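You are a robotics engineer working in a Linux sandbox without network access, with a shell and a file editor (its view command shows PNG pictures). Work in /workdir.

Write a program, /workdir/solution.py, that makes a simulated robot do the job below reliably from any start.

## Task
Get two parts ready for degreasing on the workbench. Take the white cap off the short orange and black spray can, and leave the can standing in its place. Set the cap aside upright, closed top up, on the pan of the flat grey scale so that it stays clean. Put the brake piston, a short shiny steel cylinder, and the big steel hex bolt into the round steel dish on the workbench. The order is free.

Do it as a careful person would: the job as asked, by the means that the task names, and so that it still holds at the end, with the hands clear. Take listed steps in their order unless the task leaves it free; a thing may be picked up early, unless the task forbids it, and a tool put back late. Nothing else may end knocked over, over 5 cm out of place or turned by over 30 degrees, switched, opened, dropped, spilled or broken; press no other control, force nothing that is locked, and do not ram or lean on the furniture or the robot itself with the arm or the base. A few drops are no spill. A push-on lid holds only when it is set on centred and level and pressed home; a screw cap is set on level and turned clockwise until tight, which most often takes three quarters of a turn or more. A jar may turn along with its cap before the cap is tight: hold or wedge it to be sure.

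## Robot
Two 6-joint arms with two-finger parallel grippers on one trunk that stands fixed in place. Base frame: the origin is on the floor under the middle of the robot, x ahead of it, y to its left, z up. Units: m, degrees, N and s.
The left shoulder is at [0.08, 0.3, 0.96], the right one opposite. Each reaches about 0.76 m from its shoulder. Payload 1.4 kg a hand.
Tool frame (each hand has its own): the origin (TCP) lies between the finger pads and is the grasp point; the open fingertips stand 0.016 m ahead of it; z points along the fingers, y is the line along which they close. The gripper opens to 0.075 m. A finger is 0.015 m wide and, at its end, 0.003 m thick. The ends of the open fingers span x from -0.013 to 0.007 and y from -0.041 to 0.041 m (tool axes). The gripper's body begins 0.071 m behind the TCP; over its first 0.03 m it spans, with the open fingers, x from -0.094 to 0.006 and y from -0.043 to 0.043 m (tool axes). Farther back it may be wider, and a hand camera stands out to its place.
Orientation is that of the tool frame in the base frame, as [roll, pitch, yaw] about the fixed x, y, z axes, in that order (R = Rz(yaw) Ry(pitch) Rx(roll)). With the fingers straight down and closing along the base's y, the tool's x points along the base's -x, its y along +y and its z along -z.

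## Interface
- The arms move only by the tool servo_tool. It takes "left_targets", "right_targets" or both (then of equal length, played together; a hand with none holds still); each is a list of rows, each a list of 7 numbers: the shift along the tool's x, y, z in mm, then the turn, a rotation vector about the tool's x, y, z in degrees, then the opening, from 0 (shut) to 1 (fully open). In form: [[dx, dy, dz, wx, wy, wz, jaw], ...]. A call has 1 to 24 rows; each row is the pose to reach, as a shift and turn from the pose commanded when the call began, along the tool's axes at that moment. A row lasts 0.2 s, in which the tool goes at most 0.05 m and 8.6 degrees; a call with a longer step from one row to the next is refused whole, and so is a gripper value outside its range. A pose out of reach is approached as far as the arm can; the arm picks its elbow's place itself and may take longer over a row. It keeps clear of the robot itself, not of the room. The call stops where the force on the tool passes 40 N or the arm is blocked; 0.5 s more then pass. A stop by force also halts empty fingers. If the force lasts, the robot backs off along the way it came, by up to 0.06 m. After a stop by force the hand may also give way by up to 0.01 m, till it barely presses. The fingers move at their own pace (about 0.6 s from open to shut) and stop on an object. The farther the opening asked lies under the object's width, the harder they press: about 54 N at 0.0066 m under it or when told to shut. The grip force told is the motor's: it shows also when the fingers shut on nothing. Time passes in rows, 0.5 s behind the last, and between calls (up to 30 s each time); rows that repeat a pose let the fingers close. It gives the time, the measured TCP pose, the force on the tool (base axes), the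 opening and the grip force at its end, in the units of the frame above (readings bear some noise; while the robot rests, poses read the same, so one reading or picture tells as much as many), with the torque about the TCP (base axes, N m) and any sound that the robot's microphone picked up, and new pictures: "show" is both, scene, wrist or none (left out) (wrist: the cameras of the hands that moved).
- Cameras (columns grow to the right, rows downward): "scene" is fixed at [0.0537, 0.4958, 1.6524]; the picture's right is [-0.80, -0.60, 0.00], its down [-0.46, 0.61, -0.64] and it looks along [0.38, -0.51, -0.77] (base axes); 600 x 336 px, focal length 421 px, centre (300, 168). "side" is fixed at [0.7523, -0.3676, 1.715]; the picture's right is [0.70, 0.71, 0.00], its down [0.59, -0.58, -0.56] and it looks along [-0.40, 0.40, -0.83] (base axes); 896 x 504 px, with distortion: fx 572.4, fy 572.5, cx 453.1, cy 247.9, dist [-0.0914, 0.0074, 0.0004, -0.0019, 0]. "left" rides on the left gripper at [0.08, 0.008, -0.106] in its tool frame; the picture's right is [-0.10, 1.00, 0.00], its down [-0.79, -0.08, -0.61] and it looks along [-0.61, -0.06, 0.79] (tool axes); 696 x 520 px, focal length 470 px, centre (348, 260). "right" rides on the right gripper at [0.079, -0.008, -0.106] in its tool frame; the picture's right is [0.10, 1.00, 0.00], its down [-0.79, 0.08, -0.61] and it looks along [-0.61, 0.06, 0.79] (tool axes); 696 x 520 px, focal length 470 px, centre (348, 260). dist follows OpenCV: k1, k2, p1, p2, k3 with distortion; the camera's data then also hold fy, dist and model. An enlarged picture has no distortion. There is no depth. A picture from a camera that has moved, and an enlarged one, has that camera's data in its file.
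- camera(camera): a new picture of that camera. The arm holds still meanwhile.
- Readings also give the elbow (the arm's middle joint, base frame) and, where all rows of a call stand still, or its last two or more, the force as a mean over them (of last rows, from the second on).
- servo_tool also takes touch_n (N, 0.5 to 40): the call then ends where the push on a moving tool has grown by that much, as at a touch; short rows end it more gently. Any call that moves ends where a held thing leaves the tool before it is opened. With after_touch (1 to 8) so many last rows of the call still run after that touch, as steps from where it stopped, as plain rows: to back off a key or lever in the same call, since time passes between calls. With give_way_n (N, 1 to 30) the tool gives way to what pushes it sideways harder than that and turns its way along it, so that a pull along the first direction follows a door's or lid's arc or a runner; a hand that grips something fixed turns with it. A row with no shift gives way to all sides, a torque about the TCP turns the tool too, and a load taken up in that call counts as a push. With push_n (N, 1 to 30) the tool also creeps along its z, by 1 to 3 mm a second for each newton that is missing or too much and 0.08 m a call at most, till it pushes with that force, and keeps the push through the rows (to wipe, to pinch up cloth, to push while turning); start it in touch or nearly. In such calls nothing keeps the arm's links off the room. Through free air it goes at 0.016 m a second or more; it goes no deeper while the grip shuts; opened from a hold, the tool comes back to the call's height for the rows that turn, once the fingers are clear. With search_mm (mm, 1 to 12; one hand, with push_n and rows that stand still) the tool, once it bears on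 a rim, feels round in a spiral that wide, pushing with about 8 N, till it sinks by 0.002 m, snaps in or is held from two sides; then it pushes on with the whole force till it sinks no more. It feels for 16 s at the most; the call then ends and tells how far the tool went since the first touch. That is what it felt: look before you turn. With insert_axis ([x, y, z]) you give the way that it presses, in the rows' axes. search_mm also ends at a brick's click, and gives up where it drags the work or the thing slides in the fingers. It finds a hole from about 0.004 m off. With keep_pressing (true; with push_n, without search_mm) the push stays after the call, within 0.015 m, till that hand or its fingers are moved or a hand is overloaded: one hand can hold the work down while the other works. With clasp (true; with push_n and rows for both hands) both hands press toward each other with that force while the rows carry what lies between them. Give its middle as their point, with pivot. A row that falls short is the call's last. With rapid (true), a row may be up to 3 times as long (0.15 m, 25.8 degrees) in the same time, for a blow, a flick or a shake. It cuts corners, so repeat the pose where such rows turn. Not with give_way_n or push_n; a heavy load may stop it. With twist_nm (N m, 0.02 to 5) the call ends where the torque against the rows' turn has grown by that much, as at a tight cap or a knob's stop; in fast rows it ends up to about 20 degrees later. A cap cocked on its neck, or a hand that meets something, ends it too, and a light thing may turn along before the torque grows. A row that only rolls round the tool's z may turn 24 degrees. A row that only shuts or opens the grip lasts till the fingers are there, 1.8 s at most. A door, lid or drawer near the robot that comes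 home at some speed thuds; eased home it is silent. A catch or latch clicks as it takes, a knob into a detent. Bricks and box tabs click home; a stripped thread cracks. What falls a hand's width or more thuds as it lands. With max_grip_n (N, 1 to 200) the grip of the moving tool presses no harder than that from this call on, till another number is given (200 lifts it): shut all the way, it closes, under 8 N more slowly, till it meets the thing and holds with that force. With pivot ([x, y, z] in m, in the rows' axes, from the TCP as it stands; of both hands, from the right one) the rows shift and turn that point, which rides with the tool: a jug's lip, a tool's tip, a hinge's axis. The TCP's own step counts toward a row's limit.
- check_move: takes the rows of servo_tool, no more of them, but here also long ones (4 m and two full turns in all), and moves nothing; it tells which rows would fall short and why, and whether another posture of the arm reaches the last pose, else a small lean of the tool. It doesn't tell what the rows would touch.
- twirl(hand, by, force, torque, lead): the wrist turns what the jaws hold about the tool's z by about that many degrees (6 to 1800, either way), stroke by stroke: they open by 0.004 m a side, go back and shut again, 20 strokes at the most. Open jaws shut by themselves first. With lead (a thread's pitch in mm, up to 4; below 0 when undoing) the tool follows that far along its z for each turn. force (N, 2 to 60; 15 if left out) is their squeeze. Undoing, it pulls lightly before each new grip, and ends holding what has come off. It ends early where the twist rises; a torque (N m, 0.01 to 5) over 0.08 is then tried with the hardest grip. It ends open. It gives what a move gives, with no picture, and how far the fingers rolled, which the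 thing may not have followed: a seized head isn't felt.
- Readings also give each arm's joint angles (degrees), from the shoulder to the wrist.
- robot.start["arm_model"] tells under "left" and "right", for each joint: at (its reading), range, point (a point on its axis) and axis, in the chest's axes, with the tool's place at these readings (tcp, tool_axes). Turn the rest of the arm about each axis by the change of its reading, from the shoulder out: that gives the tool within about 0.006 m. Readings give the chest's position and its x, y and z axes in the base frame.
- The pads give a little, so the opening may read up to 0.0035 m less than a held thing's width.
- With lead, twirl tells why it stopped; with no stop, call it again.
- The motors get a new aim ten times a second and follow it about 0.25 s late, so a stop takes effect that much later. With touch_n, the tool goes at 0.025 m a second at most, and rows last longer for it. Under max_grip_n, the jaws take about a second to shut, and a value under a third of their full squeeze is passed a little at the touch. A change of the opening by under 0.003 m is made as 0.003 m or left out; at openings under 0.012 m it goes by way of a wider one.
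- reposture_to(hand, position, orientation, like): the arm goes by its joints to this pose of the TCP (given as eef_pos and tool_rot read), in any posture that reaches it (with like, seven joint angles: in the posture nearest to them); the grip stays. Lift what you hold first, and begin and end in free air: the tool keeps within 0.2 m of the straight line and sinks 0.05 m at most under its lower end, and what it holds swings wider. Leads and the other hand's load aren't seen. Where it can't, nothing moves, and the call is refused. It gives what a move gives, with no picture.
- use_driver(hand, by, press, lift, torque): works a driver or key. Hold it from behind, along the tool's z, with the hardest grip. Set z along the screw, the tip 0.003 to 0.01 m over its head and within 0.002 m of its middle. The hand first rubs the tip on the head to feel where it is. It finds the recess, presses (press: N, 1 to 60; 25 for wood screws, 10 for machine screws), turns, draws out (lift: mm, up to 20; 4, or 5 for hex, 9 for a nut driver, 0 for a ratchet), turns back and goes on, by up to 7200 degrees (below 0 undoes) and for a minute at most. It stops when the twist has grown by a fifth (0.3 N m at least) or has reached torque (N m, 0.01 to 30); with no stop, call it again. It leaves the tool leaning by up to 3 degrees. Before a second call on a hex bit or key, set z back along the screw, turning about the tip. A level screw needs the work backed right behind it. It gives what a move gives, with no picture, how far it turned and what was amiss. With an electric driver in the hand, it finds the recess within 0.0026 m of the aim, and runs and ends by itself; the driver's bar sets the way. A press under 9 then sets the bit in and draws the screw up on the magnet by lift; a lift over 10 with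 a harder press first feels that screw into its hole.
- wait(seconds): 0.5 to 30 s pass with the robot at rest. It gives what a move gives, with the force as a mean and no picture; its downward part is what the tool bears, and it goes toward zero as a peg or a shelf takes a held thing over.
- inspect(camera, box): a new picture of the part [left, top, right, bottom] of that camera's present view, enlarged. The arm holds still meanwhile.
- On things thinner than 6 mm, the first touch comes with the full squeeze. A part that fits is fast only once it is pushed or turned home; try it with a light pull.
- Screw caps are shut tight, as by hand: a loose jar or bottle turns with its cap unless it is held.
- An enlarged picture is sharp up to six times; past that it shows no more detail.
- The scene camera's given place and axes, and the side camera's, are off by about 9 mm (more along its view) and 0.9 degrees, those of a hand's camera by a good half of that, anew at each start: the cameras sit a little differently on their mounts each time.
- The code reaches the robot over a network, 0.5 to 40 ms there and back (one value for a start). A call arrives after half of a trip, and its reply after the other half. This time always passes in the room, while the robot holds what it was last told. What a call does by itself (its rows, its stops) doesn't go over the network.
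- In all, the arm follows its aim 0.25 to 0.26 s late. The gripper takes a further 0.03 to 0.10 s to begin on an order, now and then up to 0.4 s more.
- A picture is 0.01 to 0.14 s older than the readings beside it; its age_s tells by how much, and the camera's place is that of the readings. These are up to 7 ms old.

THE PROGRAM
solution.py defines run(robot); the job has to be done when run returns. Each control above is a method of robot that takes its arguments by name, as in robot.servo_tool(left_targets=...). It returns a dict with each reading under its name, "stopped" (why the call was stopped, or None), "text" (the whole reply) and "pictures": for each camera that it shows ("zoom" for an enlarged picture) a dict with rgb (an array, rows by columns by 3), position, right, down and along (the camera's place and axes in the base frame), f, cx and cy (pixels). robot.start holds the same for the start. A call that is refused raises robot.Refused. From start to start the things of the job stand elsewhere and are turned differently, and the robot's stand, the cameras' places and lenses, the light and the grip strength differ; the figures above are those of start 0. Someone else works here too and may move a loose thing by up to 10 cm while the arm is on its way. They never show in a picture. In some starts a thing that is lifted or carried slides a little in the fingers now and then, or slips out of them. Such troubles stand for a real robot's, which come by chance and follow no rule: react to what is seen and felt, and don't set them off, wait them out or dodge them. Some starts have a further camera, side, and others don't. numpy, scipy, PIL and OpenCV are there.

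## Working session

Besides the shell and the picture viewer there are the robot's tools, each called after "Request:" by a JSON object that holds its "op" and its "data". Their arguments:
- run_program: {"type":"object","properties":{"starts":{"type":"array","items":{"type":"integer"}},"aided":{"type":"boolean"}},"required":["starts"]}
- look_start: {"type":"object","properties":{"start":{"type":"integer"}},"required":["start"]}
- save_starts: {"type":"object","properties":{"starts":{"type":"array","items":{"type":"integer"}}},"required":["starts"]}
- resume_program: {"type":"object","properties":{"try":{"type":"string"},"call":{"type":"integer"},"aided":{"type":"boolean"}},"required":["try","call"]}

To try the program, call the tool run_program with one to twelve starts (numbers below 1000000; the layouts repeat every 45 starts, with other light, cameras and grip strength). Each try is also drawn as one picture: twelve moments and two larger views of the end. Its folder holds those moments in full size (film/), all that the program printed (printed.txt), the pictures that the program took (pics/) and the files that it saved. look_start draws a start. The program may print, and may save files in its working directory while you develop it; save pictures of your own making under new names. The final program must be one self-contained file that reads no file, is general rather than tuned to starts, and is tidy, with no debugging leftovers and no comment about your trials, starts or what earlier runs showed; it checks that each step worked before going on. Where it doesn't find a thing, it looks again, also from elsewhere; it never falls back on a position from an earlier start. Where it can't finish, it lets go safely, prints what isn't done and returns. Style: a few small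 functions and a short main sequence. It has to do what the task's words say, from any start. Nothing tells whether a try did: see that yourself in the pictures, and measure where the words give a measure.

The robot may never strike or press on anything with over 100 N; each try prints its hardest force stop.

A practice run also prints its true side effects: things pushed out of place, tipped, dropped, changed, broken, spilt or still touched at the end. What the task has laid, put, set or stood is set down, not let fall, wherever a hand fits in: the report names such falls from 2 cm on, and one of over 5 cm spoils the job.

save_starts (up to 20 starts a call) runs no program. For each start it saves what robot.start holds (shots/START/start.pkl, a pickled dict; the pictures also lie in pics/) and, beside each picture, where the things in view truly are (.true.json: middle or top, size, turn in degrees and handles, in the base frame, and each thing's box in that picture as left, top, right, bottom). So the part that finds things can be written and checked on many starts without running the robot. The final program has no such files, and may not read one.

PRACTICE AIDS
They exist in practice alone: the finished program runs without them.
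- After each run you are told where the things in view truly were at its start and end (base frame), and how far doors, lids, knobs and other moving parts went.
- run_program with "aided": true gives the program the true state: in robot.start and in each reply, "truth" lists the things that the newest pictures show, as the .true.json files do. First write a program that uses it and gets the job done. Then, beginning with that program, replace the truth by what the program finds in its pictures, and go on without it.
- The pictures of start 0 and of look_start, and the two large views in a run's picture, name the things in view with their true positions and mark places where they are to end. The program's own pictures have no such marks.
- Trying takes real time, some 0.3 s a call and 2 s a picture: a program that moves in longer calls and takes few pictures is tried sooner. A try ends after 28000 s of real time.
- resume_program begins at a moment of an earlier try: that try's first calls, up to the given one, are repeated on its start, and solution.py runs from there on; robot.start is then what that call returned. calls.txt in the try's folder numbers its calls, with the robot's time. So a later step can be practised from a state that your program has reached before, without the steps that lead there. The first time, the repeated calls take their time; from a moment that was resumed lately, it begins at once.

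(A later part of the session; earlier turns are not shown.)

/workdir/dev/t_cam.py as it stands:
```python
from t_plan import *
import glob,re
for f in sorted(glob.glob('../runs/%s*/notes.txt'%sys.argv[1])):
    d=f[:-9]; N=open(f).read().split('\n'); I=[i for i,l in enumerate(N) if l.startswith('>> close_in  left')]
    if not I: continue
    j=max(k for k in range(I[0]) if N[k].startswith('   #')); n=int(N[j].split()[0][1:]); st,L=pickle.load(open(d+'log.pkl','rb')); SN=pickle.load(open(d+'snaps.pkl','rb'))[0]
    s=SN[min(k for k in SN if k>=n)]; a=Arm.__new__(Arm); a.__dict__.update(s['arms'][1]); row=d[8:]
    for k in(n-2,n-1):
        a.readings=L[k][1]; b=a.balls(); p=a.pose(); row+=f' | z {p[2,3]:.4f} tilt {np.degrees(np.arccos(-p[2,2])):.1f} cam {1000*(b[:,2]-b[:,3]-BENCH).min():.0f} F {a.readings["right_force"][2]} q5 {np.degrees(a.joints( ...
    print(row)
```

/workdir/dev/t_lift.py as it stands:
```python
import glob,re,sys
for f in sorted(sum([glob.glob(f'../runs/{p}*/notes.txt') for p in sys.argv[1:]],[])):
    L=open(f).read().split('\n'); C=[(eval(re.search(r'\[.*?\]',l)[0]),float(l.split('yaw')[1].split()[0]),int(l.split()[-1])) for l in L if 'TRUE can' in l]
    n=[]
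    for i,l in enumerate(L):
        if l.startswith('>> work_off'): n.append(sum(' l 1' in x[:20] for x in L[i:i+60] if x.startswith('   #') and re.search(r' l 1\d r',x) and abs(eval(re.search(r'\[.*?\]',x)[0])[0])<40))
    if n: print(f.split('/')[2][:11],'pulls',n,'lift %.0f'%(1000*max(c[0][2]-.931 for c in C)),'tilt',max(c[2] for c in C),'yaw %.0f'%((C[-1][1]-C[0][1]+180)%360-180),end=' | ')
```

```bash
cd /workdir/dev; python sm.py 044; python t_lift.py 044; echo; sed -i 's/04\[0-9\]\*/%s*/; s/notes.txt'"'"'))/notes.txt'"'"'%sys.argv[1]))/' t_cam.py; python t_cam.py 044
```

```text
044_start102 || S ca.72 ta.62 sc.73 di.83 sp.79 ti.90 caC.73 piD.32 pi.77 boD.17 bo.43 | PISTON pick0.9 l.62 deli1.1 l.71 | BOLT pick0.5 l.40 deli1.0 l.31 | CAP pull0.4 deli1.0 l.46 || S ca.72 ta.59 sc.72 di.84 sp.81 ti.89 caC.22 caP.81 piD.79 boD.44 #206
044_start104 || S ca.64 ta.47 sc.82 di.84 sp.77 ti.89 caC.65 piD.43 pi.79 boD.20 bo.21 PEER peer0.7 PEER peer0.7 l.37 boD.20 bo.20 PEER peer0.7 PEER peer0.7 l.16 boD.20 bo.20 PEER peer0.8 PEER peer0.8 l.20 | PISTON pick0.8 l.72 deli1.0 l.71 | BOLT L133 in fetch the bolt is not to be found || S ca.64 ta.46 sc.81 di.79 sp.81 ti.88 caC.61 piD.76 boD.29 bo.25 PEER peer0.8 PEER peer0.8 l.12 boD.28 bo.25 PEER peer0.8 PEER peer0.8 l.12 boD.26 bo.25 PEER peer0.8 PEER peer0.8 l.29 | BOLT L216 in fetch the bolt is not to be found || S ca.67 ta.56 sc.81 di.82 sp.76 ti.85 caC.69 piD.84 boD.29 bo.35 PEER peer0.7 PEER peer0.7 l.43 | CAP pull0.8 deli1.0 l.55 | BOLT pick0.3 l.31 deli1.0 || S ca.64 ta.49 sc.70 di.79 sp.77 ti.73 caC.22 caP.81 piD.76 boD.38 #315
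044_start106 || S ca.59 ta.63 sc.72 di.81 sp.75 ti.86 caC.68 piD.33 pi.70 boD.19 bo.48 | PISTON pick0.9 l.69 deli1.0 l.86 | BOLT pick0.7 l.49 deli1.0 l.10 LOOK:boD.48 | CAP pull0.6 deli1.0 l.60 || S ca.57 ta.63 sc.65 di.81 sp.81 ti.87 caC.10 caP.74 piD.81 boD.39 #198
044_start107 || S ca.64 ta.63 sc.67 di.81 sp.72 ti.85 caC.56 caP.19 ca.26 piD.30 pi.83 boD.18 bo.34 PEER peer0.6 PEER peer0.6 l.48 | PISTON pick0.5 l.75 deli1.0 l.62 | BOLT pick-1.1 drag0.4 DRAG l.60 l.59 pick0.5 l.36 L147 STOP L149 in fetch the right hand was stopped: stopped in row 4 (right hand): the held th L149 STOP || S ca.60 ta.60 sc.81 di.81 sp.72 ti.83 caC.69 piD.68 boD.24 bo.33 PEER peer0.7 PEER peer0.7 l.53 | BOLT pick0.8 l.36 deli0.6 l.21 | CAP pull-0.0 L250 in fetch the hands cannot both get at the can || S ca.60 ta.66 sc.68 di.79 sp.71 ti.85 caC.55 caP.19 ca.27 piD.72 boD.38 | CAP pull0.0 L338 STOP deli1.0 || S ca.59 ta.57 sc.60 di.81 sp.71 ti.83 caC.20 caP.65 piD.66 boD.36 #339
044_start108 || S ca.77 ta.57 sc.75 di.79 sp.78 ti.78 caC.61 piD.30 pi.72 boD.19 bo.51 | PISTON pick0.9 l.67 deli1.1 l.95 | BOLT pick0.8 l.60 deli1.1 l.34 | CAP pull1.0 deli1.0 l.56 || S ca.75 ta.28 sc.67 di.72 sp.76 ti.83 caC.22 caP.68 piD.89 boD.42 #206
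044_start74 || S ca.64 ta.52 sc.79 di.77 sp.71 ti.78 caC.63 piD.27 pi.81 boD.21 bo.46 | PISTON pick0.8 l.67 deli1.0 l.63 | BOLT pick0.8 l.48 deli0.9 l.07 LOOK:boD.42 | CAP pull0.5 deli1.0 l.32 || S ca.61 ta.58 sc.76 di.80 sp.69 ti.79 caC.24 caP.80 piD.64 boD.41 #205
044_start10 pulls [3] lift 2 tilt 5 yaw 0 | 044_start10 pulls [2] lift 10 tilt 3 yaw 0 | 044_start10 pulls [2] lift 7 tilt 4 yaw 0 | 044_start10 pulls [2] lift 79 tilt 5 yaw -1 | 044_start10 pulls [2] lift 1 tilt 3 yaw 0 | 044_start74 pulls [3] lift 4 tilt 6 yaw 0 | 
044_start102/ | z 0.9485 tilt 87.2 cam 3 F 5.8 q5 -6 | z 0.9483 tilt 87.0 cam 4 F 5.1 q5 -7
044_start104/ | z 0.9404 tilt 81.5 cam 8 F 8.9 q5 -47 | z 0.9400 tilt 81.1 cam 8 F 8.2 q5 -47
044_start106/ | z 0.9410 tilt 81.2 cam 9 F 3.2 q5 -65 | z 0.9397 tilt 81.3 cam 8 F 8.6 q5 -65
044_start107/ | z 0.9604 tilt 90.4 cam 9 F 0.4 q5 -3 | z 0.9599 tilt 90.3 cam 8 F 0.9 q5 -4
044_start108/ | z 0.9365 tilt 77.6 cam 13 F 7.9 q5 -62 | z 0.9354 tilt 77.6 cam 11 F 8.9 q5 -62
044_start74/ | z 0.9484 tilt 84.8 cam 8 F 2.6 q5 -36 | z 0.9474 tilt 84.6 cam 8 F 6.6 q5 -36
```

```bash
cd /workdir/dev; ls; ls src; wc -l src/*.py; cat src/e_shop.py
```

```text
a.png
b.png
base.py
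c1.png
c2.png
c3.png
c4.png
cache
carve.npy
carve.py
common.py
cur.py
data.py
e1.py
e2.py
e3.py
e4.py
e5.py
ed.py
fitmodel.py
fixedcams.pkl
herr.pkl
herr.py
herr.txt
kin.py
map.npy
mk.sh
mkmap.py
n.sh
o1.txt
o2.txt
old
p0.txt
p1.txt
reg.py
replay.py
sh.py
show.py
sm.py
snap.py
src
t17.py
t20.py
t_alt.py
t_alt2.py
t_alt3.py
t_alt4.py
t_b.py
t_b2.py
t_b3.py
t_b4.py
t_b5.py
t_b6.py
t_b7.py
t_cal.py
t_cam.py
t_cl.py
t_col.py
t_crop.py
t_dish.py
t_dish2.py
t_false.py
t_fing.py
t_fit.py
t_joint.py
t_lay.py
t_lift.py
t_list.py
t_m.py
t_m2.py
t_mem.py
t_mem2.py
t_mount.py
t_mv.py
t_mv2.py
t_opt.py
t_ov.py
t_ov1.py
t_over.py
t_over2.py
t_ph.py
t_plan.py
t_search.py
t_show.py
t_sp.py
t_sp2.py
t_stiff.py
t_tips.py
t_top.py
t_top2.py
t_v.py
t_wood.py
tips.py
twohand.py
x1.py
x_base.py
a_geom.py
b_view.py
c_find.py
d_arm.py
e_shop.py
f_job.py
x_peer.py
x_skew.py
y_snap.py
z_dev.py
  148 src/a_geom.py
  137 src/b_view.py
  165 src/c_find.py
  219 src/d_arm.py
  196 src/e_shop.py
  375 src/f_job.py
   26 src/x_peer.py
   27 src/x_skew.py
    9 src/y_snap.py
   86 src/z_dev.py
 1388 total


# ---------------------------------------------------------------- the bench

PARK = (0.16, -10, 1.04, -10, 25)
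TOUR = [(0.27, 20, 1.02, 20, 10), (0.28, 45, 1.04, 50, 15), (0.30, 35, 1.06, 10, 20), (0.30, 0, 1.06, 25, 20),
        (0.22, 25, 1.04, 25, 25)]


def places_round(centre, reach, z=BENCH):
    offsets = grid(*[np.arange(-reach, reach, 0.003)] * 2)
    offsets = offsets[np.linalg.norm(offsets, axis=1) < reach]
    return np.c_[centre[:2] + offsets, np.full(len(offsets), z)]


class Workshop:
    """Both arms, the cameras, and where the things on the bench were last seen."""

    def __init__(self, robot):
        readings = dict(robot.start)
        self.left, self.right = self.arms = Arm(robot, readings, "left", 1), Arm(robot, readings, "right", -1)
        self.eyes, self.spots, self.shapes = Eyes(robot, self.arms), {}, dict(SHAPES)
        self.placed = {}                # the heights at which things have been set down

    def spot(self, name):
        if name not in self.spots:
            raise Trouble(f"the {name} is not to be found")
        return self.spots[name]

    def stands_at(self, name, height):
        return name in self.spots and np.isclose(self.spots[name][2], BENCH + height)

    def arm_for(self, name):
        return self.left if name == "cap" else self.right

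    def drums(self, names):
        return [drum for name, spot in self.spots.items() if name in names for drum in self.shapes[name].drums(spot)]

    def room(self, arm, poses, opening=None, touching=()):
        """Least distance of the arm from the things, the bench and the other arm.

        `touching` names the things that the hand is after; its fingers and load may then meet the bench.
        """
        balls, other = arm.balls(poses, opening), self.left if arm is self.right else self.right
        gaps = np.minimum(drum_gaps(balls, self.drums(set(SHAPES) - set(touching))), ball_gaps(balls, other.balls()))
        heights = (balls[..., 2] - balls[..., 3] - BENCH)[..., 2 * len(FINGER) + len(arm.load) if touching else 0:]
        return np.minimum(gaps.min(-1), heights.min(-1))

    def margins(self, arm, poses, opening, *touching):
        """How roomy and how easy to reach a series of poses is."""
        poses = np.array(poses)
        return [self.room(arm, poses, opening, touching).min(0) / 0.02, arm.slack(poses).min(0) / 0.04]

    def travel(self, arm, goal, within=0.006):
        """Take the arm to the goal by a short way that keeps clear of everything known."""
        start, wanted = arm.pose(), 0.025 if len(arm.load) else 0.04

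        def vias(up, back, goal_up, goal_back):
            angles = np.radians([arm.bearing(start[:3, 3]), arm.bearing(goal[:3, 3])])
            return np.array([shift(-b * np.cos(angle), -b * np.sin(angle), u) @ end
                             for end, angle, u, b in zip((start, goal), angles, (up, goal_up), (back, goal_back))])

        def path(first, second):
            return np.concatenate([arm.swing(start, first, 6), arm.swing(first, second, 14), arm.swing(second, goal, 6)], -3)

        def cost(*values):
            poses = path(*vias(*values))
            lengths = 0.003 + np.linalg.norm(np.gradient(poses[..., :3, 3], axis=-2), axis=-1)
            squeeze = 3 * np.maximum(1 - self.room(arm, poses) / wanted, 0)
            return (lengths * (1 + squeeze ** 3)).sum(-1) + 100 * np.maximum(-arm.slack(vias(*values)), 0).sum(0)

        tightest = min(wanted, *self.room(arm, np.array([start, goal]))) - 0.002
        if self.room(arm, arm.way(start, goal, 30)).min() > tightest:
            return arm.reach(goal, within=within)
        stops = vias(*minimise(cost, *[(0, 0.16), (0, 0.22)] * 2, count=160))
        if self.room(arm, path(*stops)).min() < min(0.008, tightest - 0.003):
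            raise Trouble(f"there is no clear way for the {arm.name} hand")
        arm.reach(*stops, goal, within=within)

    def park(self, arm):
        if apart(arm.pose()[:3, 3], arm.polar(*PARK)[:3, 3]) > 0.02:
            self.travel(arm, arm.polar(*PARK), within=0.02)

    def tour(self, arm):
        """The hand's pictures of the bench from a few sides, never quite the same; they also calibrate the arm."""
        shots, stray = [], np.array([0, 6, 0, 15, 5]) * bool(self.spots)
        for pose in (arm.polar(*values + RANDOM.uniform(-stray, stray)) for values in TOUR):
            if self.room(arm, pose) > 0.03:
                self.travel(arm, pose, within=0.02)
                shots.append(arm.shot())
        self.park(arm)
        if not self.eyes.samples[arm]:
            arm.mount = camera_mount([shot[0] for shot in shots], arm.mount)
        for shot in shots:
            self.eyes.register(arm, shot)
        return [(arm, shot) for shot in shots]

    def view_from(self, arm):
        shot = arm.shot()
        self.eyes.register(arm, shot)
        return arm.view(*shot)

    def peer(self, arm, spot, side):
        """A close view of the spot from about that side; the hand stays high, and short of the bench's far half."""
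        def pose_for(swing, tilt, back):
            return raised(aim(spot[:3], arm.bearing(spot) + swing, tilt), 0.03, back)

        def margins(swing, tilt, back):
            pose = pose_for(swing, tilt, back)
            room, slack = self.margins(arm, [pose], FULL_OPENING)
            return [room / 2 - 0.3, slack, (pose[..., 2, 3] - BENCH - 0.1) / 0.02, (0.6 - pose[..., 0, 3]) / 0.02,
                    1 - back / 0.4, 1 - abs(swing - side) / 150]

        values, least = plan(margins, (-80, 80), (0, 65), (0.08, 0.35))
        if least > 0:
            self.travel(arm, pose_for(*values), within=0.02)
        return self.view_from(arm).hide_drums(self.drums(SHAPES))

    def haunts(self, name):
        """The sets of places where a thing may be, the likeliest first."""
        if name == "cap":
            if "can" in self.spots:
                yield places_round(self.spots["can"], 0.01, BENCH + CAP_SEAT)
            if "scale" in self.spots:
                yield places_round(self.spots["scale"], 0.08, BENCH + PAN_HEIGHT)
        if name in ("piston", "bolt") and "dish" in self.spots:
            yield places_round(self.spots["dish"], 0.046, BENCH + DISH_FLOOR)
        bench = places_round(np.array([0.4, 0.0]), 0.6)
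        reach = np.min([apart(bench, arm.base) for arm in ([self.arm_for(name)] if name in HOLDERS else self.arms)], 0)
        bench = bench[(bench[:, 0] > 0.27) & (reach < 0.8)]
        yield bench[drum_gaps(np.c_[bench, 0 * bench[:, 0]], self.drums(set(SHAPES) - set(HOLDERS))) > 0.008]

    def best_match(self, name, views, ruled_out):
        """Trust (1 is beyond doubt), shape and spot of the best match; where the thing was set down, a fair one will do."""
        matches = []
        for shape in (SHAPES[name], TOPPLED_PISTON) if name == "piston" else (SHAPES[name],):
            for places in self.haunts(name):
                for spot in ruled_out:
                    places = places[np.linalg.norm(places - spot[:3], axis=1) > 0.015]
                if len(places):
                    score, spot = shape.search(views, places)
                    matches.append((score / (shape.fair if spot[2] == self.placed.get(name) else shape.good), shape, spot))
                    if matches[-1][0] > 1.2:
                        return matches[-1]
        return max(matches, key=itemgetter(0))

    def find(self, name, views):
        """Note where the thing is; a doubtful match for a thing to be moved has to stand up to a close look."""
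        ruled_out, arm = [], self.arm_for(name)
        while len(ruled_out) < (3 if name in HOLDERS else 1):
            trust, shape, spot = self.best_match(name, views, ruled_out)
            if name in HOLDERS and trust < 1:
                score, spot = shape.refine([self.peer(arm, spot, side) for side in (-35, 35)], spot)
                trust = (trust + score / shape.good) / 2
                self.park(arm)
            if trust > (0.85 if name in HOLDERS else 0.5):
                self.spots[name], self.shapes[name] = spot, shape
                return
            ruled_out.append(spot)

    def survey(self):
        """Find all the things afresh."""
        for arm in self.arms:
            self.park(arm)
        whole = self.eyes.whole()
        shots = self.tour(self.left) + self.tour(self.right)
        views = [self.eyes.view(whole)] + [arm.view(*shot) for arm, shot in shots[::-1]]
        self.spots = {}
        for name in SHAPES:
            self.find(name, views)
            for view in views:
                view.hide_drums(self.drums({name}))

    def look(self, name, arm=None, reach=0.13):
        """Look at a thing again, unless it is hidden, and follow it if it was moved."""
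        shape, before = self.shapes[name], self.spot(name)
        views = ([self.view_from(arm)] if arm else []) + [self.eyes.close_up(before[:3])]
        for view in views:
            view.hide_drums(drum for drum in self.drums(set(SHAPES) - {name}) if drum[3] > before[2] + 0.01)
        if shape.sight(views, before) < 0.3:
            return before
        score, spot = shape.refine(views, before, reach=0.012)
        if score < 0.7 * shape.fair:
            score, spot = shape.search(views, places_round(before, reach, before[2]))
            if score < shape.fair and name not in HOLDERS:
                return before
            if score < shape.fair:
                raise Trouble(f"the {name} is no longer in sight")
        self.spots[name] = spot
        return spot

    def glance(self):
        """Check where the things stand that a passing arm could hit."""
        for name in ("can", "dish", "scale"):
            if name in self.spots:
                self.look(name)
```

```bash
cd /workdir/dev; cat src/f_job.py
```

```text
# ---------------------------------------------------------------- picking up and setting down

LOADS = {"piston": chains(([0, 0, 15, 19], [0, 0, 15, 19], 1)), "bolt": chains(([-26, 0, 8, 9], [26, 0, 8, 9], 5)),
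         "cap": np.c_[arc(0.024, 0.02, 8, 360)[:, :3], np.full(8, 0.014)]}
RESTING = (-80, 80), (-0.04, 0.04), (-0.04, 0.04)


def grip_for(shop, name, heading, tilt, spare):
    """Pose for gripping the thing, its width in that grip, the opening before it, and how well the grip suits.

    `spare` runs from 0 for a tight opening to 1 for an ample one. A bolt is taken by its shank,
    which turns into line as the fingers shut, or else by its ends; a toppled piston along or across its axis.
    """
    spot = shop.spot(name)
    skew = abs((heading - np.degrees(spot[3]) + 90) % 180 - 90)
    if name == "bolt":
        by_ends = skew > 72
        along = np.multiply.outer(np.where(by_ends, 0, 0.004), [np.cos(spot[3]), np.sin(spot[3]), 0])
        pose = aim(spot[:3] + along + [0, 0, 0.008], heading, tilt) @ shift(0, 0, -0.01)
        width, more = np.where(by_ends, 0.06, 0.01), 0.026 + spare * (0.004 + skew / 1500)
        suits = np.where(by_ends, 0.35 - (90 - skew) / 30, 1.05 - skew / 55)
    else:
        height, width = (0.021, 0.034) if name == "piston" else (0.031, 0.066)
        toppled = shop.shapes[name] is TOPPLED_PISTON
        pose, more = aim(spot[:3] + [0, 0, height - 0.004 * toppled], heading, tilt), 0.014 + 0.016 * spare
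        suits = 1 - toppled * np.minimum(skew, 90 - skew) / 25
    return pose, width * np.ones_like(tilt), opening_for(width, more), suits


def opening_for(width, more=0.014):
    return np.minimum(width + more, FULL_OPENING)


def rest_pose(arm, floor, height, tilt, swing, x, y):
    """Pose that rests a load, held at that height above its foot, x and y from a point on a floor."""
    return aim(floor + np.stack(np.broadcast_arrays(x, y, height), -1), arm.bearing(floor) + swing, tilt)


def floor_for(shop, name):
    return shop.spot(HOLDERS[name])[:3] + [0, 0, FLOORS[HOLDERS[name]]]


def rest_margins(shop, name, width, *values):
    """The cap goes to the middle of the pan; the piston leaves the middle of the dish to the bolt."""
    arm, floor, opening = shop.arm_for(name), floor_for(shop, name), opening_for(width)
    pose = rest_pose(arm, floor, *values)
    poses, off = np.array([pose, raised(pose, 0.02), raised(pose, 0.045)]), apart(pose[..., :3, 3], floor)
    room, slack = shop.margins(arm, poses, opening, name, *["dish"] * (name != "cap"))
    if name == "cap":
        return [2 * room, slack, 1 - off / 0.08]
    wall = drum_gaps(arm.balls(poses, opening), DISH_WALL + np.r_[floor[:2], BENCH, BENCH, 0, 0]).min((0, -1))
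    return [1.5 * room + 0.3, wall / 0.013 + 0.3, slack,
            np.minimum(off / 0.03, (0.044 - off) / 0.01) if name == "piston" else (0.04 - off) / 0.02]


def pick_margins(shop, name, heading, tilt, spare, moved=np.eye(4)):
    pose, _, opening, suits = grip_for(shop, name, heading, tilt, spare)
    way_in = [moved @ raised(pose, 0.03 * part, 0.045 * part) for part in (0, 0.5, 1)]
    return [suits, 1 - tilt / 200, 0.4 + 0.6 * spare, *shop.margins(shop.arm_for(name), way_in, opening, name)]


def plan_pick(shop, name):
    """A grip (heading, tilt, spare) from which the thing can be set where it belongs, and its least margin."""
    arm, spot = shop.arm_for(name), shop.spot(name)

    def margins(heading, tilt, spare, *where):
        pose, width, *_ = grip_for(shop, name, heading, tilt, spare)
        resting = rest_margins(shop, name, width, pose[..., 2, 3] - spot[2], tilt, *where)
        return pick_margins(shop, name, heading, tilt, spare) + resting

    values, least = plan(margins, arm.bearing(spot) + np.array([-100, 100]), (0, 56), (0, 1), *RESTING, count=5000)
    return values[:3], least


def plan_drag(shop, name):
    """Poses of the shut fingers that drag the thing to where it can be gripped, and their least margin."""
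    arm, spot = shop.arm_for(name), shop.spot(name)
    behind = 0.012 if name == "bolt" else shop.shapes[name].bulk[0, 4] + 0.008
    ahead = arm.bearing(spot) + np.array([-80, 80])

    def along(direction, length):
        return shift(length * np.cos(np.radians(direction)), length * np.sin(np.radians(direction)), 0)

    def poses(direction, length, *hand):
        on = along(direction, behind) @ aim(spot[:3] + [0, 0, 0.009], *hand) @ shift(0, 0, -0.016)
        return raised(on, 0.025, 0.045), on, along(direction, -length - 0.005) @ on

    def margins(direction, length, heading, tilt, roll, *grip):
        return [1 - tilt / 160, *shop.margins(arm, poses(direction, length, heading, tilt, roll), 0.0, name),
                *pick_margins(shop, name, *grip, along(direction, -length))]

    values, least = plan(margins, ahead, (0.03, 0.1), ahead, (20, 75), (-100, 100), ahead, (10, 54), (0, 1), count=6000)
    return poses(*values[:5]), least


def drag(shop, name, above, on, end):
    arm, spot = shop.arm_for(name), shop.spots[name]
    arm.grip(0.0)
    shop.travel(arm, above)
    if apart(shop.look(name, arm), spot) < 0.008:
        arm.reach(raised(on, 0.018), pace=0.5, within=0.004)
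        arm.lower(on)
        arm.move(end @ np.linalg.inv(on) @ arm.pose(), pace=0.2)
        arm.reach(raised(arm.pose(), 0.04, 0.04), pace=0.5)
        shop.spots[name] = spot + np.r_[end[:3, 3] - on[:3, 3], 0]
        shop.look(name, arm)


def approach(shop, name):
    """Bring the open fingers over the thing, wherever it is by then; returns the pose for gripping it."""
    arm = shop.arm_for(name)
    for _ in range(6):
        shop.glance()
        before, (grip, least) = shop.spot(name), plan_pick(shop, name)
        if least < 0.15:
            poses, better = plan_drag(shop, name)
            if better > max(least + 0.1, -0.3):
                drag(shop, name, *poses)
                continue
        if least < -0.15:
            break
        pose, _, opening, _ = grip_for(shop, name, *grip)
        arm.grip(opening)
        shop.travel(arm, raised(pose, 0.03, 0.045))
        now = shop.look(name, arm)
        if apart(now, before) < 0.01 and np.cos(now[3] - before[3]) > 0.97:
            return grip_for(shop, name, *grip)[0]
    raise Trouble(f"the {name} cannot be gripped where it lies")


def take(shop, name, pose):
    """Note that the thing now rides in the hand, which gripped it in this pose."""
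    arm, floor = shop.arm_for(name), shop.spots.pop(name)[2]
    heading = np.arctan2(pose[1, 1], pose[0, 1]) + np.pi / 2 * (arm.width() < 0.04)
    foot = shift(*place(pose, np.array([[0, 0, 0.01 * (name == "bolt")]]))[0, :2], floor) @ turn(2, heading)
    arm.load = np.c_[place(np.linalg.solve(pose, foot), LOADS[name][:, :3]), LOADS[name][:, 3]]
    arm.cargo, arm.grasp = name, (pose[2, 3] - floor, np.degrees(np.arccos(-pose[2, 2])))


def pick_up(shop, name):
    arm, pose = shop.arm_for(name), approach(shop, name)
    arm.reach(raised(pose, 0.012, 0.008), pace=0.5, within=(0.005, 0.002, 0.005))
    arm.lower(raised(pose, -0.003) if name == "bolt" else raised(pose, 0.002))
    arm.grip(0.0, max_grip_n=45 if name == "cap" else 200)
    if not arm.holds():
        raise Trouble(f"the fingers shut beside the {name}")
    take(shop, name, arm.pose())
    arm.reach(raised(arm.pose(), 0.045, 0.01), pace=0.5, within=0.012)


def set_down(arm, pose):
    """Lower the load to the pose, let go of it and lift the hand clear."""
    arm.lower(pose)
    if not arm.holds():
        raise Trouble("the load has left the fingers")
    arm.load = NO_LOAD
    arm.grip(opening_for(arm.width()))
    arm.reach(raised(arm.pose(), 0.06), pace=0.3, within=0.012)


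def deliver(shop, name):
    """Carry the load to its holder, wherever that is by then, and set it down there."""
    arm, holder = shop.arm_for(name), HOLDERS[name]
    shop.glance()
    for _ in range(4):
        floor = floor_for(shop, name)
        where, least = plan(lambda *where: rest_margins(shop, name, arm.width(), *arm.grasp, *where), *RESTING)
        if least < -0.3:
            break
        shop.travel(arm, raised(rest_pose(arm, floor, *arm.grasp, *where), 0.045))
        if apart(shop.look(holder, arm), floor) < 0.01:
            floor = floor_for(shop, name)
            pose = rest_pose(arm, floor, *arm.grasp, *where)
            arm.reach(raised(pose, 0.015), pace=0.5, within=0.004)
            if apart(shop.look(holder), floor) < 0.015:
                set_down(arm, pose)
                shop.spots[name], shop.placed[name] = np.r_[pose[:2, 3], floor[2], 0], floor[2]
                return shop.look(name, arm, reach=0.025)
            arm.reach(raised(pose, 0.045), pace=0.5)
    raise Trouble(f"the {holder} is out of reach")


def put_away(shop, arm):
    """Set the load down on a free patch of the bench, among the things that stand on it."""
    corners = np.array([spot[:2] for name, spot in shop.spots.items() if name not in HOLDERS])
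    floor, grasp = np.r_[corners.min(0), BENCH], (arm.grasp[0], min(arm.grasp[1], 54))

    def margins(*where):
        pose = rest_pose(arm, floor, *grasp, *where)
        return shop.margins(arm, [pose, raised(pose, 0.045)], opening_for(arm.width()), "bench")

    where, _ = plan(margins, (-90, 90), (0, 0.08), (0, np.ptp(corners[:, 1])))
    pose = rest_pose(arm, floor, *grasp, *where)
    shop.travel(arm, raised(pose, 0.045))
    set_down(arm, pose)


# ---------------------------------------------------------------- the cap

def round_can(can, heading, tilt, height=CAP_SEAT + 0.032):
    """Pose for gripping the can, or the cap on it, from the side."""
    return aim(can[:3] + np.multiply.outer(height, [0, 0, 1]), heading, tilt) @ shift(0, 0, -0.005)


def backed(pose, part, rise=0.0):
    """A pose on the way out from a grip round the can: back, up, and with the fingers dipping."""
    return raised(pose, rise * part, 0.07 * part) @ turn(1, 5 * rise * part)


def spun(pose, angle):
    """The pose turned about the vertical through it."""
    centre = shift(*np.moveaxis(pose[..., :3, 3], -1, 0))
    return centre @ turn(2, np.radians(angle)) @ np.linalg.inv(centre) @ pose


def inward(can, length):
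    """Shift of the can toward the robot's middle."""
    return shift(*np.moveaxis(np.multiply.outer(-length, can[:2] / np.hypot(*can[:2])), -1, 0), 0)


def plan_pull(shop):
    """Grips on the can and the cap, the rise of the way to the first, and how far the can is drawn in between."""
    left, right, can = shop.left, shop.right, shop.spot("can")
    column, foot = [(*can[:2], BENCH, BENCH + 0.24, -1, 0.033)], np.r_[can[:3], 0.034]

    def margins(heading, tilt, height, cap_heading, cap_tilt, rise, draw):
        hold, pull = round_can(can, heading, tilt, height), round_can(can, cap_heading, cap_tilt)
        holding, drawn = right.balls(hold, 0.066), inward(can, draw)
        between = ball_gaps(left.balls(np.array([pull, spun(pull, 6)]), FULL_OPENING), holding).min((0, -1))
        palm = drum_gaps(holding[..., 2 * len(FINGER):, :], column).min(-1)
        free = drum_gaps(foot + drawn[..., 3] * [1, 1, 0, 0], shop.drums(set(SHAPES) - {"can", "cap"}))
        holds = [drawn @ hold, *(backed(hold, part, rise) for part in (0, 0.15, 0.3, 0.5, 0.75, 1))]
        pulls = drawn @ np.array([pull, backed(pull, 1), raised(pull, 0.06)])
        return [between / 0.012 + 0.2, palm / 0.01 + 0.2, free / 0.01 + 0.5, 1 - draw / 0.12,
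                *shop.margins(right, holds, FULL_OPENING, "can", "cap"),
                *shop.margins(left, pulls, FULL_OPENING, "can", "cap")]

    values, least = plan(margins, right.bearing(can) + np.array([-10, 65]), (70, 92), (0.07, 0.102),
                         left.bearing(can) + np.array([-65, -15]), (50, 66), (0.01, 0.07), (0, 0.08), count=4000)
    if least < 0:
        raise Trouble("the hands cannot both get at the can")
    return values[:3], values[3:5], values[5], inward(can, values[6])


def close_in(shop, arm, grip, rise=0.0):
    """Bring the open fingers round the can in steps, each after a look with that hand."""
    can = shop.spots["can"]
    shop.travel(arm, backed(round_can(can, *grip), 1, rise))
    for part in (0.65, 0.3, 0.0, 0.0):
        score, can = CAPPED_CAN.refine([arm.view(*arm.shot())], can, reach=0.012, rise=0.008)
        if score < 0.3:
            raise Trouble("the can has been moved")
        arm.reach(backed(round_can(can, *grip), part, rise), pace=0.3, within=(0.003, 0.001, 0.003))


def back_out(arm, rise=0.0):
    """Open the fingers and draw them off the can, in short steps while they are close to it."""
    start = arm.pose()
    arm.grip(FULL_OPENING)
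    for part in (0.1, 0.2, 0.3, 0.45, 1):
        arm.move(backed(start, part, rise), pace=0.25)


def work_off(shop):
    """Draw the gripped cap up while turning it to and fro, until it comes away from the can."""
    left, right = shop.arms
    gripped, gap = left.pose(), left.pose()[2, 3] - right.pose()[2, 3]
    for angle in (12, -12) * 4:
        left.move(spun(raised(left.pose(), 0.025), angle), pace=0.25)
        if not left.holds():
            break
        if left.pose()[2, 3] - right.pose()[2, 3] > gap + 0.022:
            take(shop, "cap", gripped)
            return left.reach(raised(gripped, 0.06, 0.04), pace=0.3, within=0.012)
    raise Trouble("the cap does not come off")


def hold_down(arm):
    """Press the gripped can onto the bench with some 10 N, in steps, so that the soft wrist keeps its tilt."""
    below = raised(arm.pose(), -0.013)
    for _ in range(4):
        arm.move(below, pace=0.25)
        if arm.force()[2] > 10:
            break


def put_back(arm, held):
    """Ease off the can and set it where it was gripped, however it has slid in the fingers since."""
    slid = max(arm.pose()[2, 3] - held[2, 3], 0)
    with suppress(Trouble):
        arm.reach(raised(arm.pose(), 0.01), pace=0.5, within=0.005)
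        arm.reach(raised(held, slid + 0.007), pace=0.25, within=0.004)
    arm.lower(raised(held, slid + 0.001))


def uncap(shop):
    """Hold the can down with the right hand while the left takes its cap to the scale; leave the can in its place."""
    left, right = shop.arms
    shop.glance()
    hold, pull, rise, drawn = plan_pull(shop)
    can, held = shop.spots["can"], None
    right.grip(FULL_OPENING)
    try:
        close_in(shop, right, hold, rise)
        if right.grip(0.0, max_grip_n=200) < 0.06:
            raise Trouble("the fingers shut beside the can")
        held, shop.spots["can"] = right.pose(), np.r_[place(drawn, can[None, :3])[0], 0]
        right.reach(drawn @ held, pace=0.25, within=0.004)
        hold_down(right)
        close_in(shop, left, pull)
        left.grip(0.0, max_grip_n=45)
        work_off(shop)
        deliver(shop, "cap")
    finally:
        if not len(left.load) and apart(left.pose()[:3, 3], shop.spots["can"]) < 0.05:
            back_out(left)
        if held is not None:
            put_back(right, held)
        shop.spots["can"] = can
        back_out(right, rise)


# ---------------------------------------------------------------- the job

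def undone(shop):
    return [name for name, holder in HOLDERS.items() if not shop.stands_at(name, FLOORS[holder])]


def fetch(shop, name):
    for arm in shop.arms:
        if arm is not shop.arm_for(name) or name == "cap":
            shop.park(arm)
    if shop.stands_at(name, CAP_SEAT):
        uncap(shop)
    else:
        pick_up(shop, name)
        deliver(shop, name)


def withdraw(shop):
    """Set down whatever is still held, if possible where it belongs, and open the hands clear of the things."""
    for arm in shop.arms:
        if len(arm.load) and arm.holds():
            with suppress(Trouble):
                deliver(shop, arm.cargo)
        if len(arm.load) and arm.holds():
            put_away(shop, arm)
        arm.load = NO_LOAD
        if arm.pose()[2, 3] < BENCH + 0.08:
            arm.move(raised(arm.pose(), 0.05), pace=0.5)
        arm.grip(FULL_OPENING)


def run(robot):
    shop, tries = Workshop(robot), dict.fromkeys(HOLDERS, 0)
    for arm in shop.arms:
        arm.move(raised(arm.pose(), 0.05))
        arm.move(aim(arm.pose()[:3, 3] + [0, 0, 0.04], 0, 15), arm.polar(*PARK))
    for rounds_left in range(8, -1, -1):
        try:
            withdraw(shop)
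            shop.survey()
            if not undone(shop) or not rounds_left:
                break
            for name in sorted(undone(shop), key=lambda name: tries[name] // 2):
                tries[name] += 1
                fetch(shop, name)
        except (Trouble, robot.Refused) as trouble:
            print(f"Starting over: {trouble}")
    for name in undone(shop):
        print(f"Not done: the {name} has not been put {'on' if name == 'cap' else 'into'} the {HOLDERS[name]}.")
    if "can" not in shop.spots:
        print("Not done: the can is not seen standing.")
```

```bash
cd /workdir/dev; cat src/a_geom.py src/b_view.py
```

```text
"""Spray cap onto the scale; brake piston and hex bolt into the steel dish.

The hands are calibrated against the scene camera by the grain of the bench top.
Things are found by matching their shapes in several views, and are looked at
again before every grip and set-down. Poses are 4 x 4 matrices in the base frame.
A spot is a thing's (x, y, z of its foot, yaw). Lengths are metres.
"""
from contextlib import suppress
from functools import cached_property
from operator import itemgetter

import cv2
import numpy as np
from scipy.optimize import least_squares
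from scipy.spatial.transform import Rotation

BENCH = 0.85
CAP_SEAT, PAN_HEIGHT, DISH_FLOOR = 0.13, 0.033, 0.014
HOLDERS = {"piston": "dish", "bolt": "dish", "cap": "scale"}
FLOORS = {"dish": DISH_FLOOR, "scale": PAN_HEIGHT}
FULL_OPENING = 0.075
UPPER_ARM, FOREARM = 0.264, 0.2522
JOINT_LOW = np.radians([-140, -85, -30, -72, -86, -116])
JOINT_HIGH = np.radians([140, 115, 158, 100, 86, 116])
RANDOM = np.random.default_rng(0)


class Trouble(Exception):
    """A step did not work; the hands withdraw and the bench is looked over again."""


# ---------------------------------------------------------------- geometry

def grid(*axes):
    return np.stack(np.meshgrid(*axes, indexing="ij"), -1).reshape(-1, len(axes))


def apart(a, b):
    """Level distance between points."""
    return np.linalg.norm(a[..., :2] - b[..., :2], axis=-1)


def shift(x, y, z):
    pose = np.tile(np.eye(4), np.broadcast(x, y, z).shape + (1, 1))
    pose[..., 0, 3], pose[..., 1, 3], pose[..., 2, 3] = x, y, z
    return pose


def turn(axis, angle):
    i, j = (axis + 1) % 3, (axis + 2) % 3
    pose = np.tile(np.eye(4), np.shape(angle) + (1, 1))
    pose[..., i, i] = pose[..., j, j] = np.cos(angle)
    pose[..., j, i], pose[..., i, j] = np.sin(angle), -np.sin(angle)
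    return pose


def frame(position, rotation):
    pose = shift(*position)
    pose[:3, :3] = rotation.as_matrix()
    return pose


def twist(six):
    return frame(six[:3], Rotation.from_rotvec(six[3:]))


def place(pose, points):
    """Points given in the axes of one pose, or of many, in the base frame."""
    return points @ np.swapaxes(pose[..., :3, :3], -1, -2) + pose[..., None, :3, 3]


def aim(point, heading, tilt, roll=0.0):
    """Tool pose with the fingers `tilt` degrees up from straight down."""
    return (shift(*np.moveaxis(point, -1, 0)) @ turn(2, np.radians(heading))
            @ turn(1, np.radians(180 - tilt)) @ turn(2, np.radians(roll)))


def raised(pose, up, back=0.0):
    """The pose moved up, and back along its fingers."""
    return shift(0, 0, up) @ pose @ shift(0, 0, -back)


def links(base, q):
    """Elbow, wrist and tool poses at the joint angles q."""
    q = np.moveaxis(q, -1, 0)
    shoulder = shift(*base) @ turn(2, q[0]) @ shift(0.02, 0, 0) @ turn(1, q[1])
    elbow = shoulder @ shift(0, 0, UPPER_ARM) @ turn(1, q[2])
    wrist = elbow @ shift(0, 0, FOREARM) @ turn(1, q[3])
    flange = wrist @ shift(0, 0, 0.074) @ turn(0, q[4]) @ turn(2, q[5])
    return elbow, wrist, flange @ shift(0.044, 0, 0.1663)


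def joints(base, tool):
    """Joint angles for tool poses, and the reach that is left to spare."""
    x, y, z = np.moveaxis((tool @ shift(-0.044, 0, -0.1663))[..., :3, 3] - base, -1, 0)
    yaw = np.arctan2(y, x)
    m = turn(2, -yaw) @ tool
    pitch = np.arctan2(m[..., 0, 2], m[..., 2, 2]) % (2 * np.pi)
    out, up = np.hypot(x, y) - 0.02 - 0.074 * np.sin(pitch), z - 0.074 * np.cos(pitch)
    cosine = (out ** 2 + up ** 2 - UPPER_ARM ** 2 - FOREARM ** 2) / (2 * UPPER_ARM * FOREARM)
    bend = np.arccos(np.clip(cosine, -1, 1))
    lean = np.arctan2(out, up) - np.arctan2(FOREARM * np.sin(bend), UPPER_ARM + FOREARM * np.cos(bend))
    q = [yaw, lean, bend, pitch - lean - bend, np.arcsin(np.clip(-m[..., 1, 2], -1, 1)),
         np.arctan2(m[..., 1, 0], m[..., 1, 1])]
    return np.stack(q, -1), UPPER_ARM + FOREARM - np.hypot(out, up)


def ball_gaps(balls, others):
    """For each ball (x, y, z, radius), the gap to the nearest of the others."""
    a, b = np.float32(balls), np.float32(others)
    squares = ((a[..., :3] ** 2).sum(-1)[..., None] + (b[..., :3] ** 2).sum(-1)[..., None, :]
               - 2 * a[..., :3] @ np.swapaxes(b[..., :3], -1, -2))
    return (np.sqrt(abs(squares)) - b[..., None, :, 3]).min(-1) - a[..., 3]


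def drum_gaps(balls, drums):
    """For each ball, the gap to the nearest upright drum (x, y, bottom, top, bore, radius)."""
    x, y, z, size = np.float32(np.moveaxis(balls, -1, 0))
    gaps = np.ones_like(x)
    for centre_x, centre_y, _, top, bore, radius in drums:
        off = np.hypot(x - centre_x, y - centre_y)
        out, up = np.maximum(off - radius, bore - off), z - top
        gaps = np.minimum(gaps, np.where((out > 0) & (up > 0), np.hypot(out, up), np.maximum(out, up)) - size)
    return gaps


def minimise(cost, *ranges, count):
    """The values within the ranges that cost least, bred from random ones; cost takes an array for each."""
    low, high = np.transpose(ranges)
    trials = RANDOM.uniform(low, high, (count, len(ranges)))
    costs = np.concatenate([cost(*some.T) for some in np.array_split(trials, 1 + count // 100)])
    for spread in np.geomspace(0.1, 0.005, 16):
        best = np.argsort(costs)[:3 + count // 60]
        parent, first, second = trials[RANDOM.choice(best, (3, 5 * len(best)))]
        noise = RANDOM.normal(0, spread, parent.shape) * (high - low)
        offspring = np.clip(parent + (first - second) / 2 + noise, low, high)
        trials, costs = np.r_[trials[best], offspring], np.r_[costs[best], cost(*offspring.T)]
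    return trials[costs.argmin()]


def plan(margins, *ranges, count=2400):
    """Values that make all the margins good (1 is ample, 0 is none), and the least margin."""
    def cost(*values):
        short = np.maximum(1 - np.array(margins(*values)), 0)
        return (short ** 2 + 10 * np.maximum(short - 0.8, 0)).sum(0)

    values = minimise(cost, *ranges, count=count)
    return values, min(margins(*values))


# ---------------------------------------------------------------- pictures

MAP_CORNER, MAP_CELL, MAP_SIZE = np.array([0.25, -0.6]), 0.001, (650, 1200)
FAR = 255


def blur(image, sigma):
    return cv2.GaussianBlur(image, (0, 0), sigma)


def packed(values):
    """Values from -1 to 1 as bytes, to save memory."""
    return np.int8(127 * values)


def camera_pose(picture):
    axes = np.transpose([picture["right"], picture["down"], picture["along"]])
    return frame(picture["position"], Rotation.from_matrix(axes))


def lens_of(picture):
    return np.array([[picture["f"], 0, picture["cx"] - 0.5], [0, picture["f"], picture["cy"] - 0.5], [0, 0, 1]])


def on_bench(pose, rays):
    """Where rays, given in the axes of a camera at this pose, meet the bench."""
    rays = rays @ pose[:3, :3].T
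    return pose[:3, 3] + rays * (BENCH - pose[2, 3]) / np.minimum(rays[:, 2:], -1e-6)


class View:
    """A picture, the pose of its camera, and how many centimetres, measured level, each pixel's sight is clear."""

    def __init__(self, picture, pose):
        self.rgb, self.lens, self.pose = picture["rgb"], lens_of(picture), pose
        self.clear = np.pad(np.full(np.subtract(self.rgb.shape[:2], 2), FAR, np.uint8), 1)

    def rays(self, points):
        return (points - self.pose[:3, 3]) @ self.pose[:3, :3]

    def project(self, points):
        seen = self.rays(points) @ self.lens.T
        return seen[..., :2] / np.maximum(seen[..., 2:], 1e-3)

    def pixels(self, seen):
        """Flat indices of projected points; those outside fall on the border."""
        row, column = (np.clip(seen[..., 1 - k] + 0.5, 0, self.clear.shape[k] - 1).astype(int) for k in (0, 1))
        return row * self.clear.shape[1] + column

    def distance(self, points):
        return 100 * apart(points, self.pose[:3, 3])

    def hide_balls(self, balls):
        for centre, depth, radius in zip(self.project(balls[:, :3]), self.rays(balls[:, :3])[:, 2], balls[:, 3]):
            if depth > 1.5 * radius:
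                cv2.circle(self.clear, tuple(centre.astype(int)), int(radius * self.lens[0, 0] / depth), 0, -1)
        return self

    def hide_drums(self, drums):
        for x, y, bottom, top, _, radius in drums:
            angle, z = grid(np.arange(24) * np.pi / 12, [bottom, top]).T
            rims = np.c_[x + radius * np.cos(angle), y + radius * np.sin(angle), z]
            rims = rims[self.rays(rims)[:, 2] > 0.01]
            if len(rims):
                outline = cv2.convexHull(np.int32(self.project(rims)))
                distance = self.distance(np.array([x, y])) + 70 * radius
                self.clear = np.minimum(self.clear, cv2.fillConvexPoly(self.clear.copy(), outline, distance))
        return self

    @cached_property
    def edges(self):
        """Broad and sharp edge directions, each as the cosine and sine of twice the angle."""
        glow, fields = np.float32(0.1 * self.rgb.mean() + 2), []
        for sigma, faint, rivals in ((1.3, 0.012, 1), (0.9, 0.02, 7)):
            xx = xy = yy = 0
            for channel in cv2.split(self.rgb):
                gx, gy = (cv2.Sobel(blur(np.log(channel + glow), sigma), -1, dx, 1 - dx, scale=1 / 8) for dx in (1, 0))
                xx, xy, yy = xx + gx * gx, xy + gx * gy, yy + gy * gy
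            strength = cv2.dilate(blur(xx + yy, sigma), np.ones((rivals, rivals))) + 3 * faint ** 2
            fields.append([packed(blur(part, sigma) / strength) for part in (yy - xx, -2 * xy)])
        return fields

    @cached_property
    def colours(self):
        """How well each pixel answers to a few descriptions; wood is like the bench top near it."""
        tone = cv2.transform(np.log(blur(self.rgb, 1) + np.float32(4)), np.array([[10, -10, 0], [6, 0, -6], [0, 2, 0]]))
        few = tone[::8, ::8].copy()
        woody = (abs(few[..., 0] - 1.7) < 1.5) & (abs(few[..., 1] - 3) < 2) & (few[..., 2] > 6.6)
        usual = np.median(few[woody] if woody.any() else few[0], 0)
        weight = np.exp(-np.sum((few - usual) ** 2, -1) / 2)
        nearby = blur((few - usual) * weight[..., None], 6) / (blur(weight, 6)[..., None] + 0.01)
        tone -= usual
        wood = np.exp(-sum((tone[..., k] - cv2.resize(nearby[..., k], self.clear.shape[::-1])) ** 2 for k in range(3)))
        redness, warmth, light = np.moveaxis(tone, -1, 0)
        maps = {"wood": wood, "odd": 1 - wood, "orange": np.minimum(redness, warmth) - 1, "green": -redness - 1,
                "dark": -2 * light, "pale": np.minimum(light + 1.5, 1.5 - warmth)}
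        return {name: packed(np.clip(values, 0, 1)) for name, values in maps.items()}

    def grain(self):
        """Map of the bench's fine pattern at unit contrast, zero off the wood; columns run along x."""
        cells = np.c_[np.eye(3, 2) * MAP_CELL, np.r_[MAP_CORNER, BENCH] - self.pose[:3, 3]]
        warp = self.lens @ self.pose[:3, :3].T @ cells
        top = np.float32(cv2.warpPerspective(self.rgb, warp, MAP_SIZE, flags=cv2.WARP_INVERSE_MAP | cv2.INTER_LINEAR))
        rows, columns = np.ogrid[:MAP_SIZE[1], :MAP_SIZE[0]]
        top[warp[2, 0] * columns + warp[2, 1] * rows + warp[2, 2] <= 0] = 0
        red, green, blue = np.log(np.moveaxis(blur(top, 1.5), 2, 0) + 4)
        wood = (abs(red - green - 0.17) < 0.22) & (abs(green - blue - 0.33) < 0.28) & (green > 3.5)
        light = np.log(top.mean(2) + 8)
        band = blur(light, 1) - blur(light, 4)
        return band / np.sqrt(blur(band ** 2, 6) + 1e-5) * cv2.erode(np.uint8(wood), np.ones((5, 5)))


def map_points(cells):
    return np.c_[MAP_CORNER + MAP_CELL * cells, np.full(len(cells), BENCH)]


def match_grain(view, reference, reach, half=20):
    """Bench points as the view has them, and where the reference map has them."""
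    pattern, eye = view.grain(), view.pose[:3, 3]
    cells = grid(*(range(half, size - half, 24) for size in MAP_SIZE))
    pairs = []
    for u, v in cells[np.linalg.norm(map_points(cells) - eye, axis=1) < 3 * (eye[2] - BENCH)]:
        patch = pattern[v - half:v + half + 1, u - half:u + half + 1]
        if (patch != 0).mean() < 0.75:
            continue
        left, top = max(0, u - half - reach), max(0, v - half - reach)
        window = reference[top:v + half + reach + 1, left:u + half + reach + 1]
        _, best, _, (du, dv) = cv2.minMaxLoc(cv2.matchTemplate(window, patch, cv2.TM_CCORR))
        if best > 0.2 * patch.size:
            pairs.append([[u, v], [left + half + du, top + half + dv]])
    pairs = np.float32(pairs).reshape(-1, 2, 2)
    if len(pairs) >= 8:
        agree = cv2.findHomography(pairs[:, 0], pairs[:, 1], cv2.RANSAC, 2.5, maxIters=4000)[1]
        pairs = pairs[agree.ravel() > 0]
    return map_points(pairs[:, 0]), map_points(pairs[:, 1])
```

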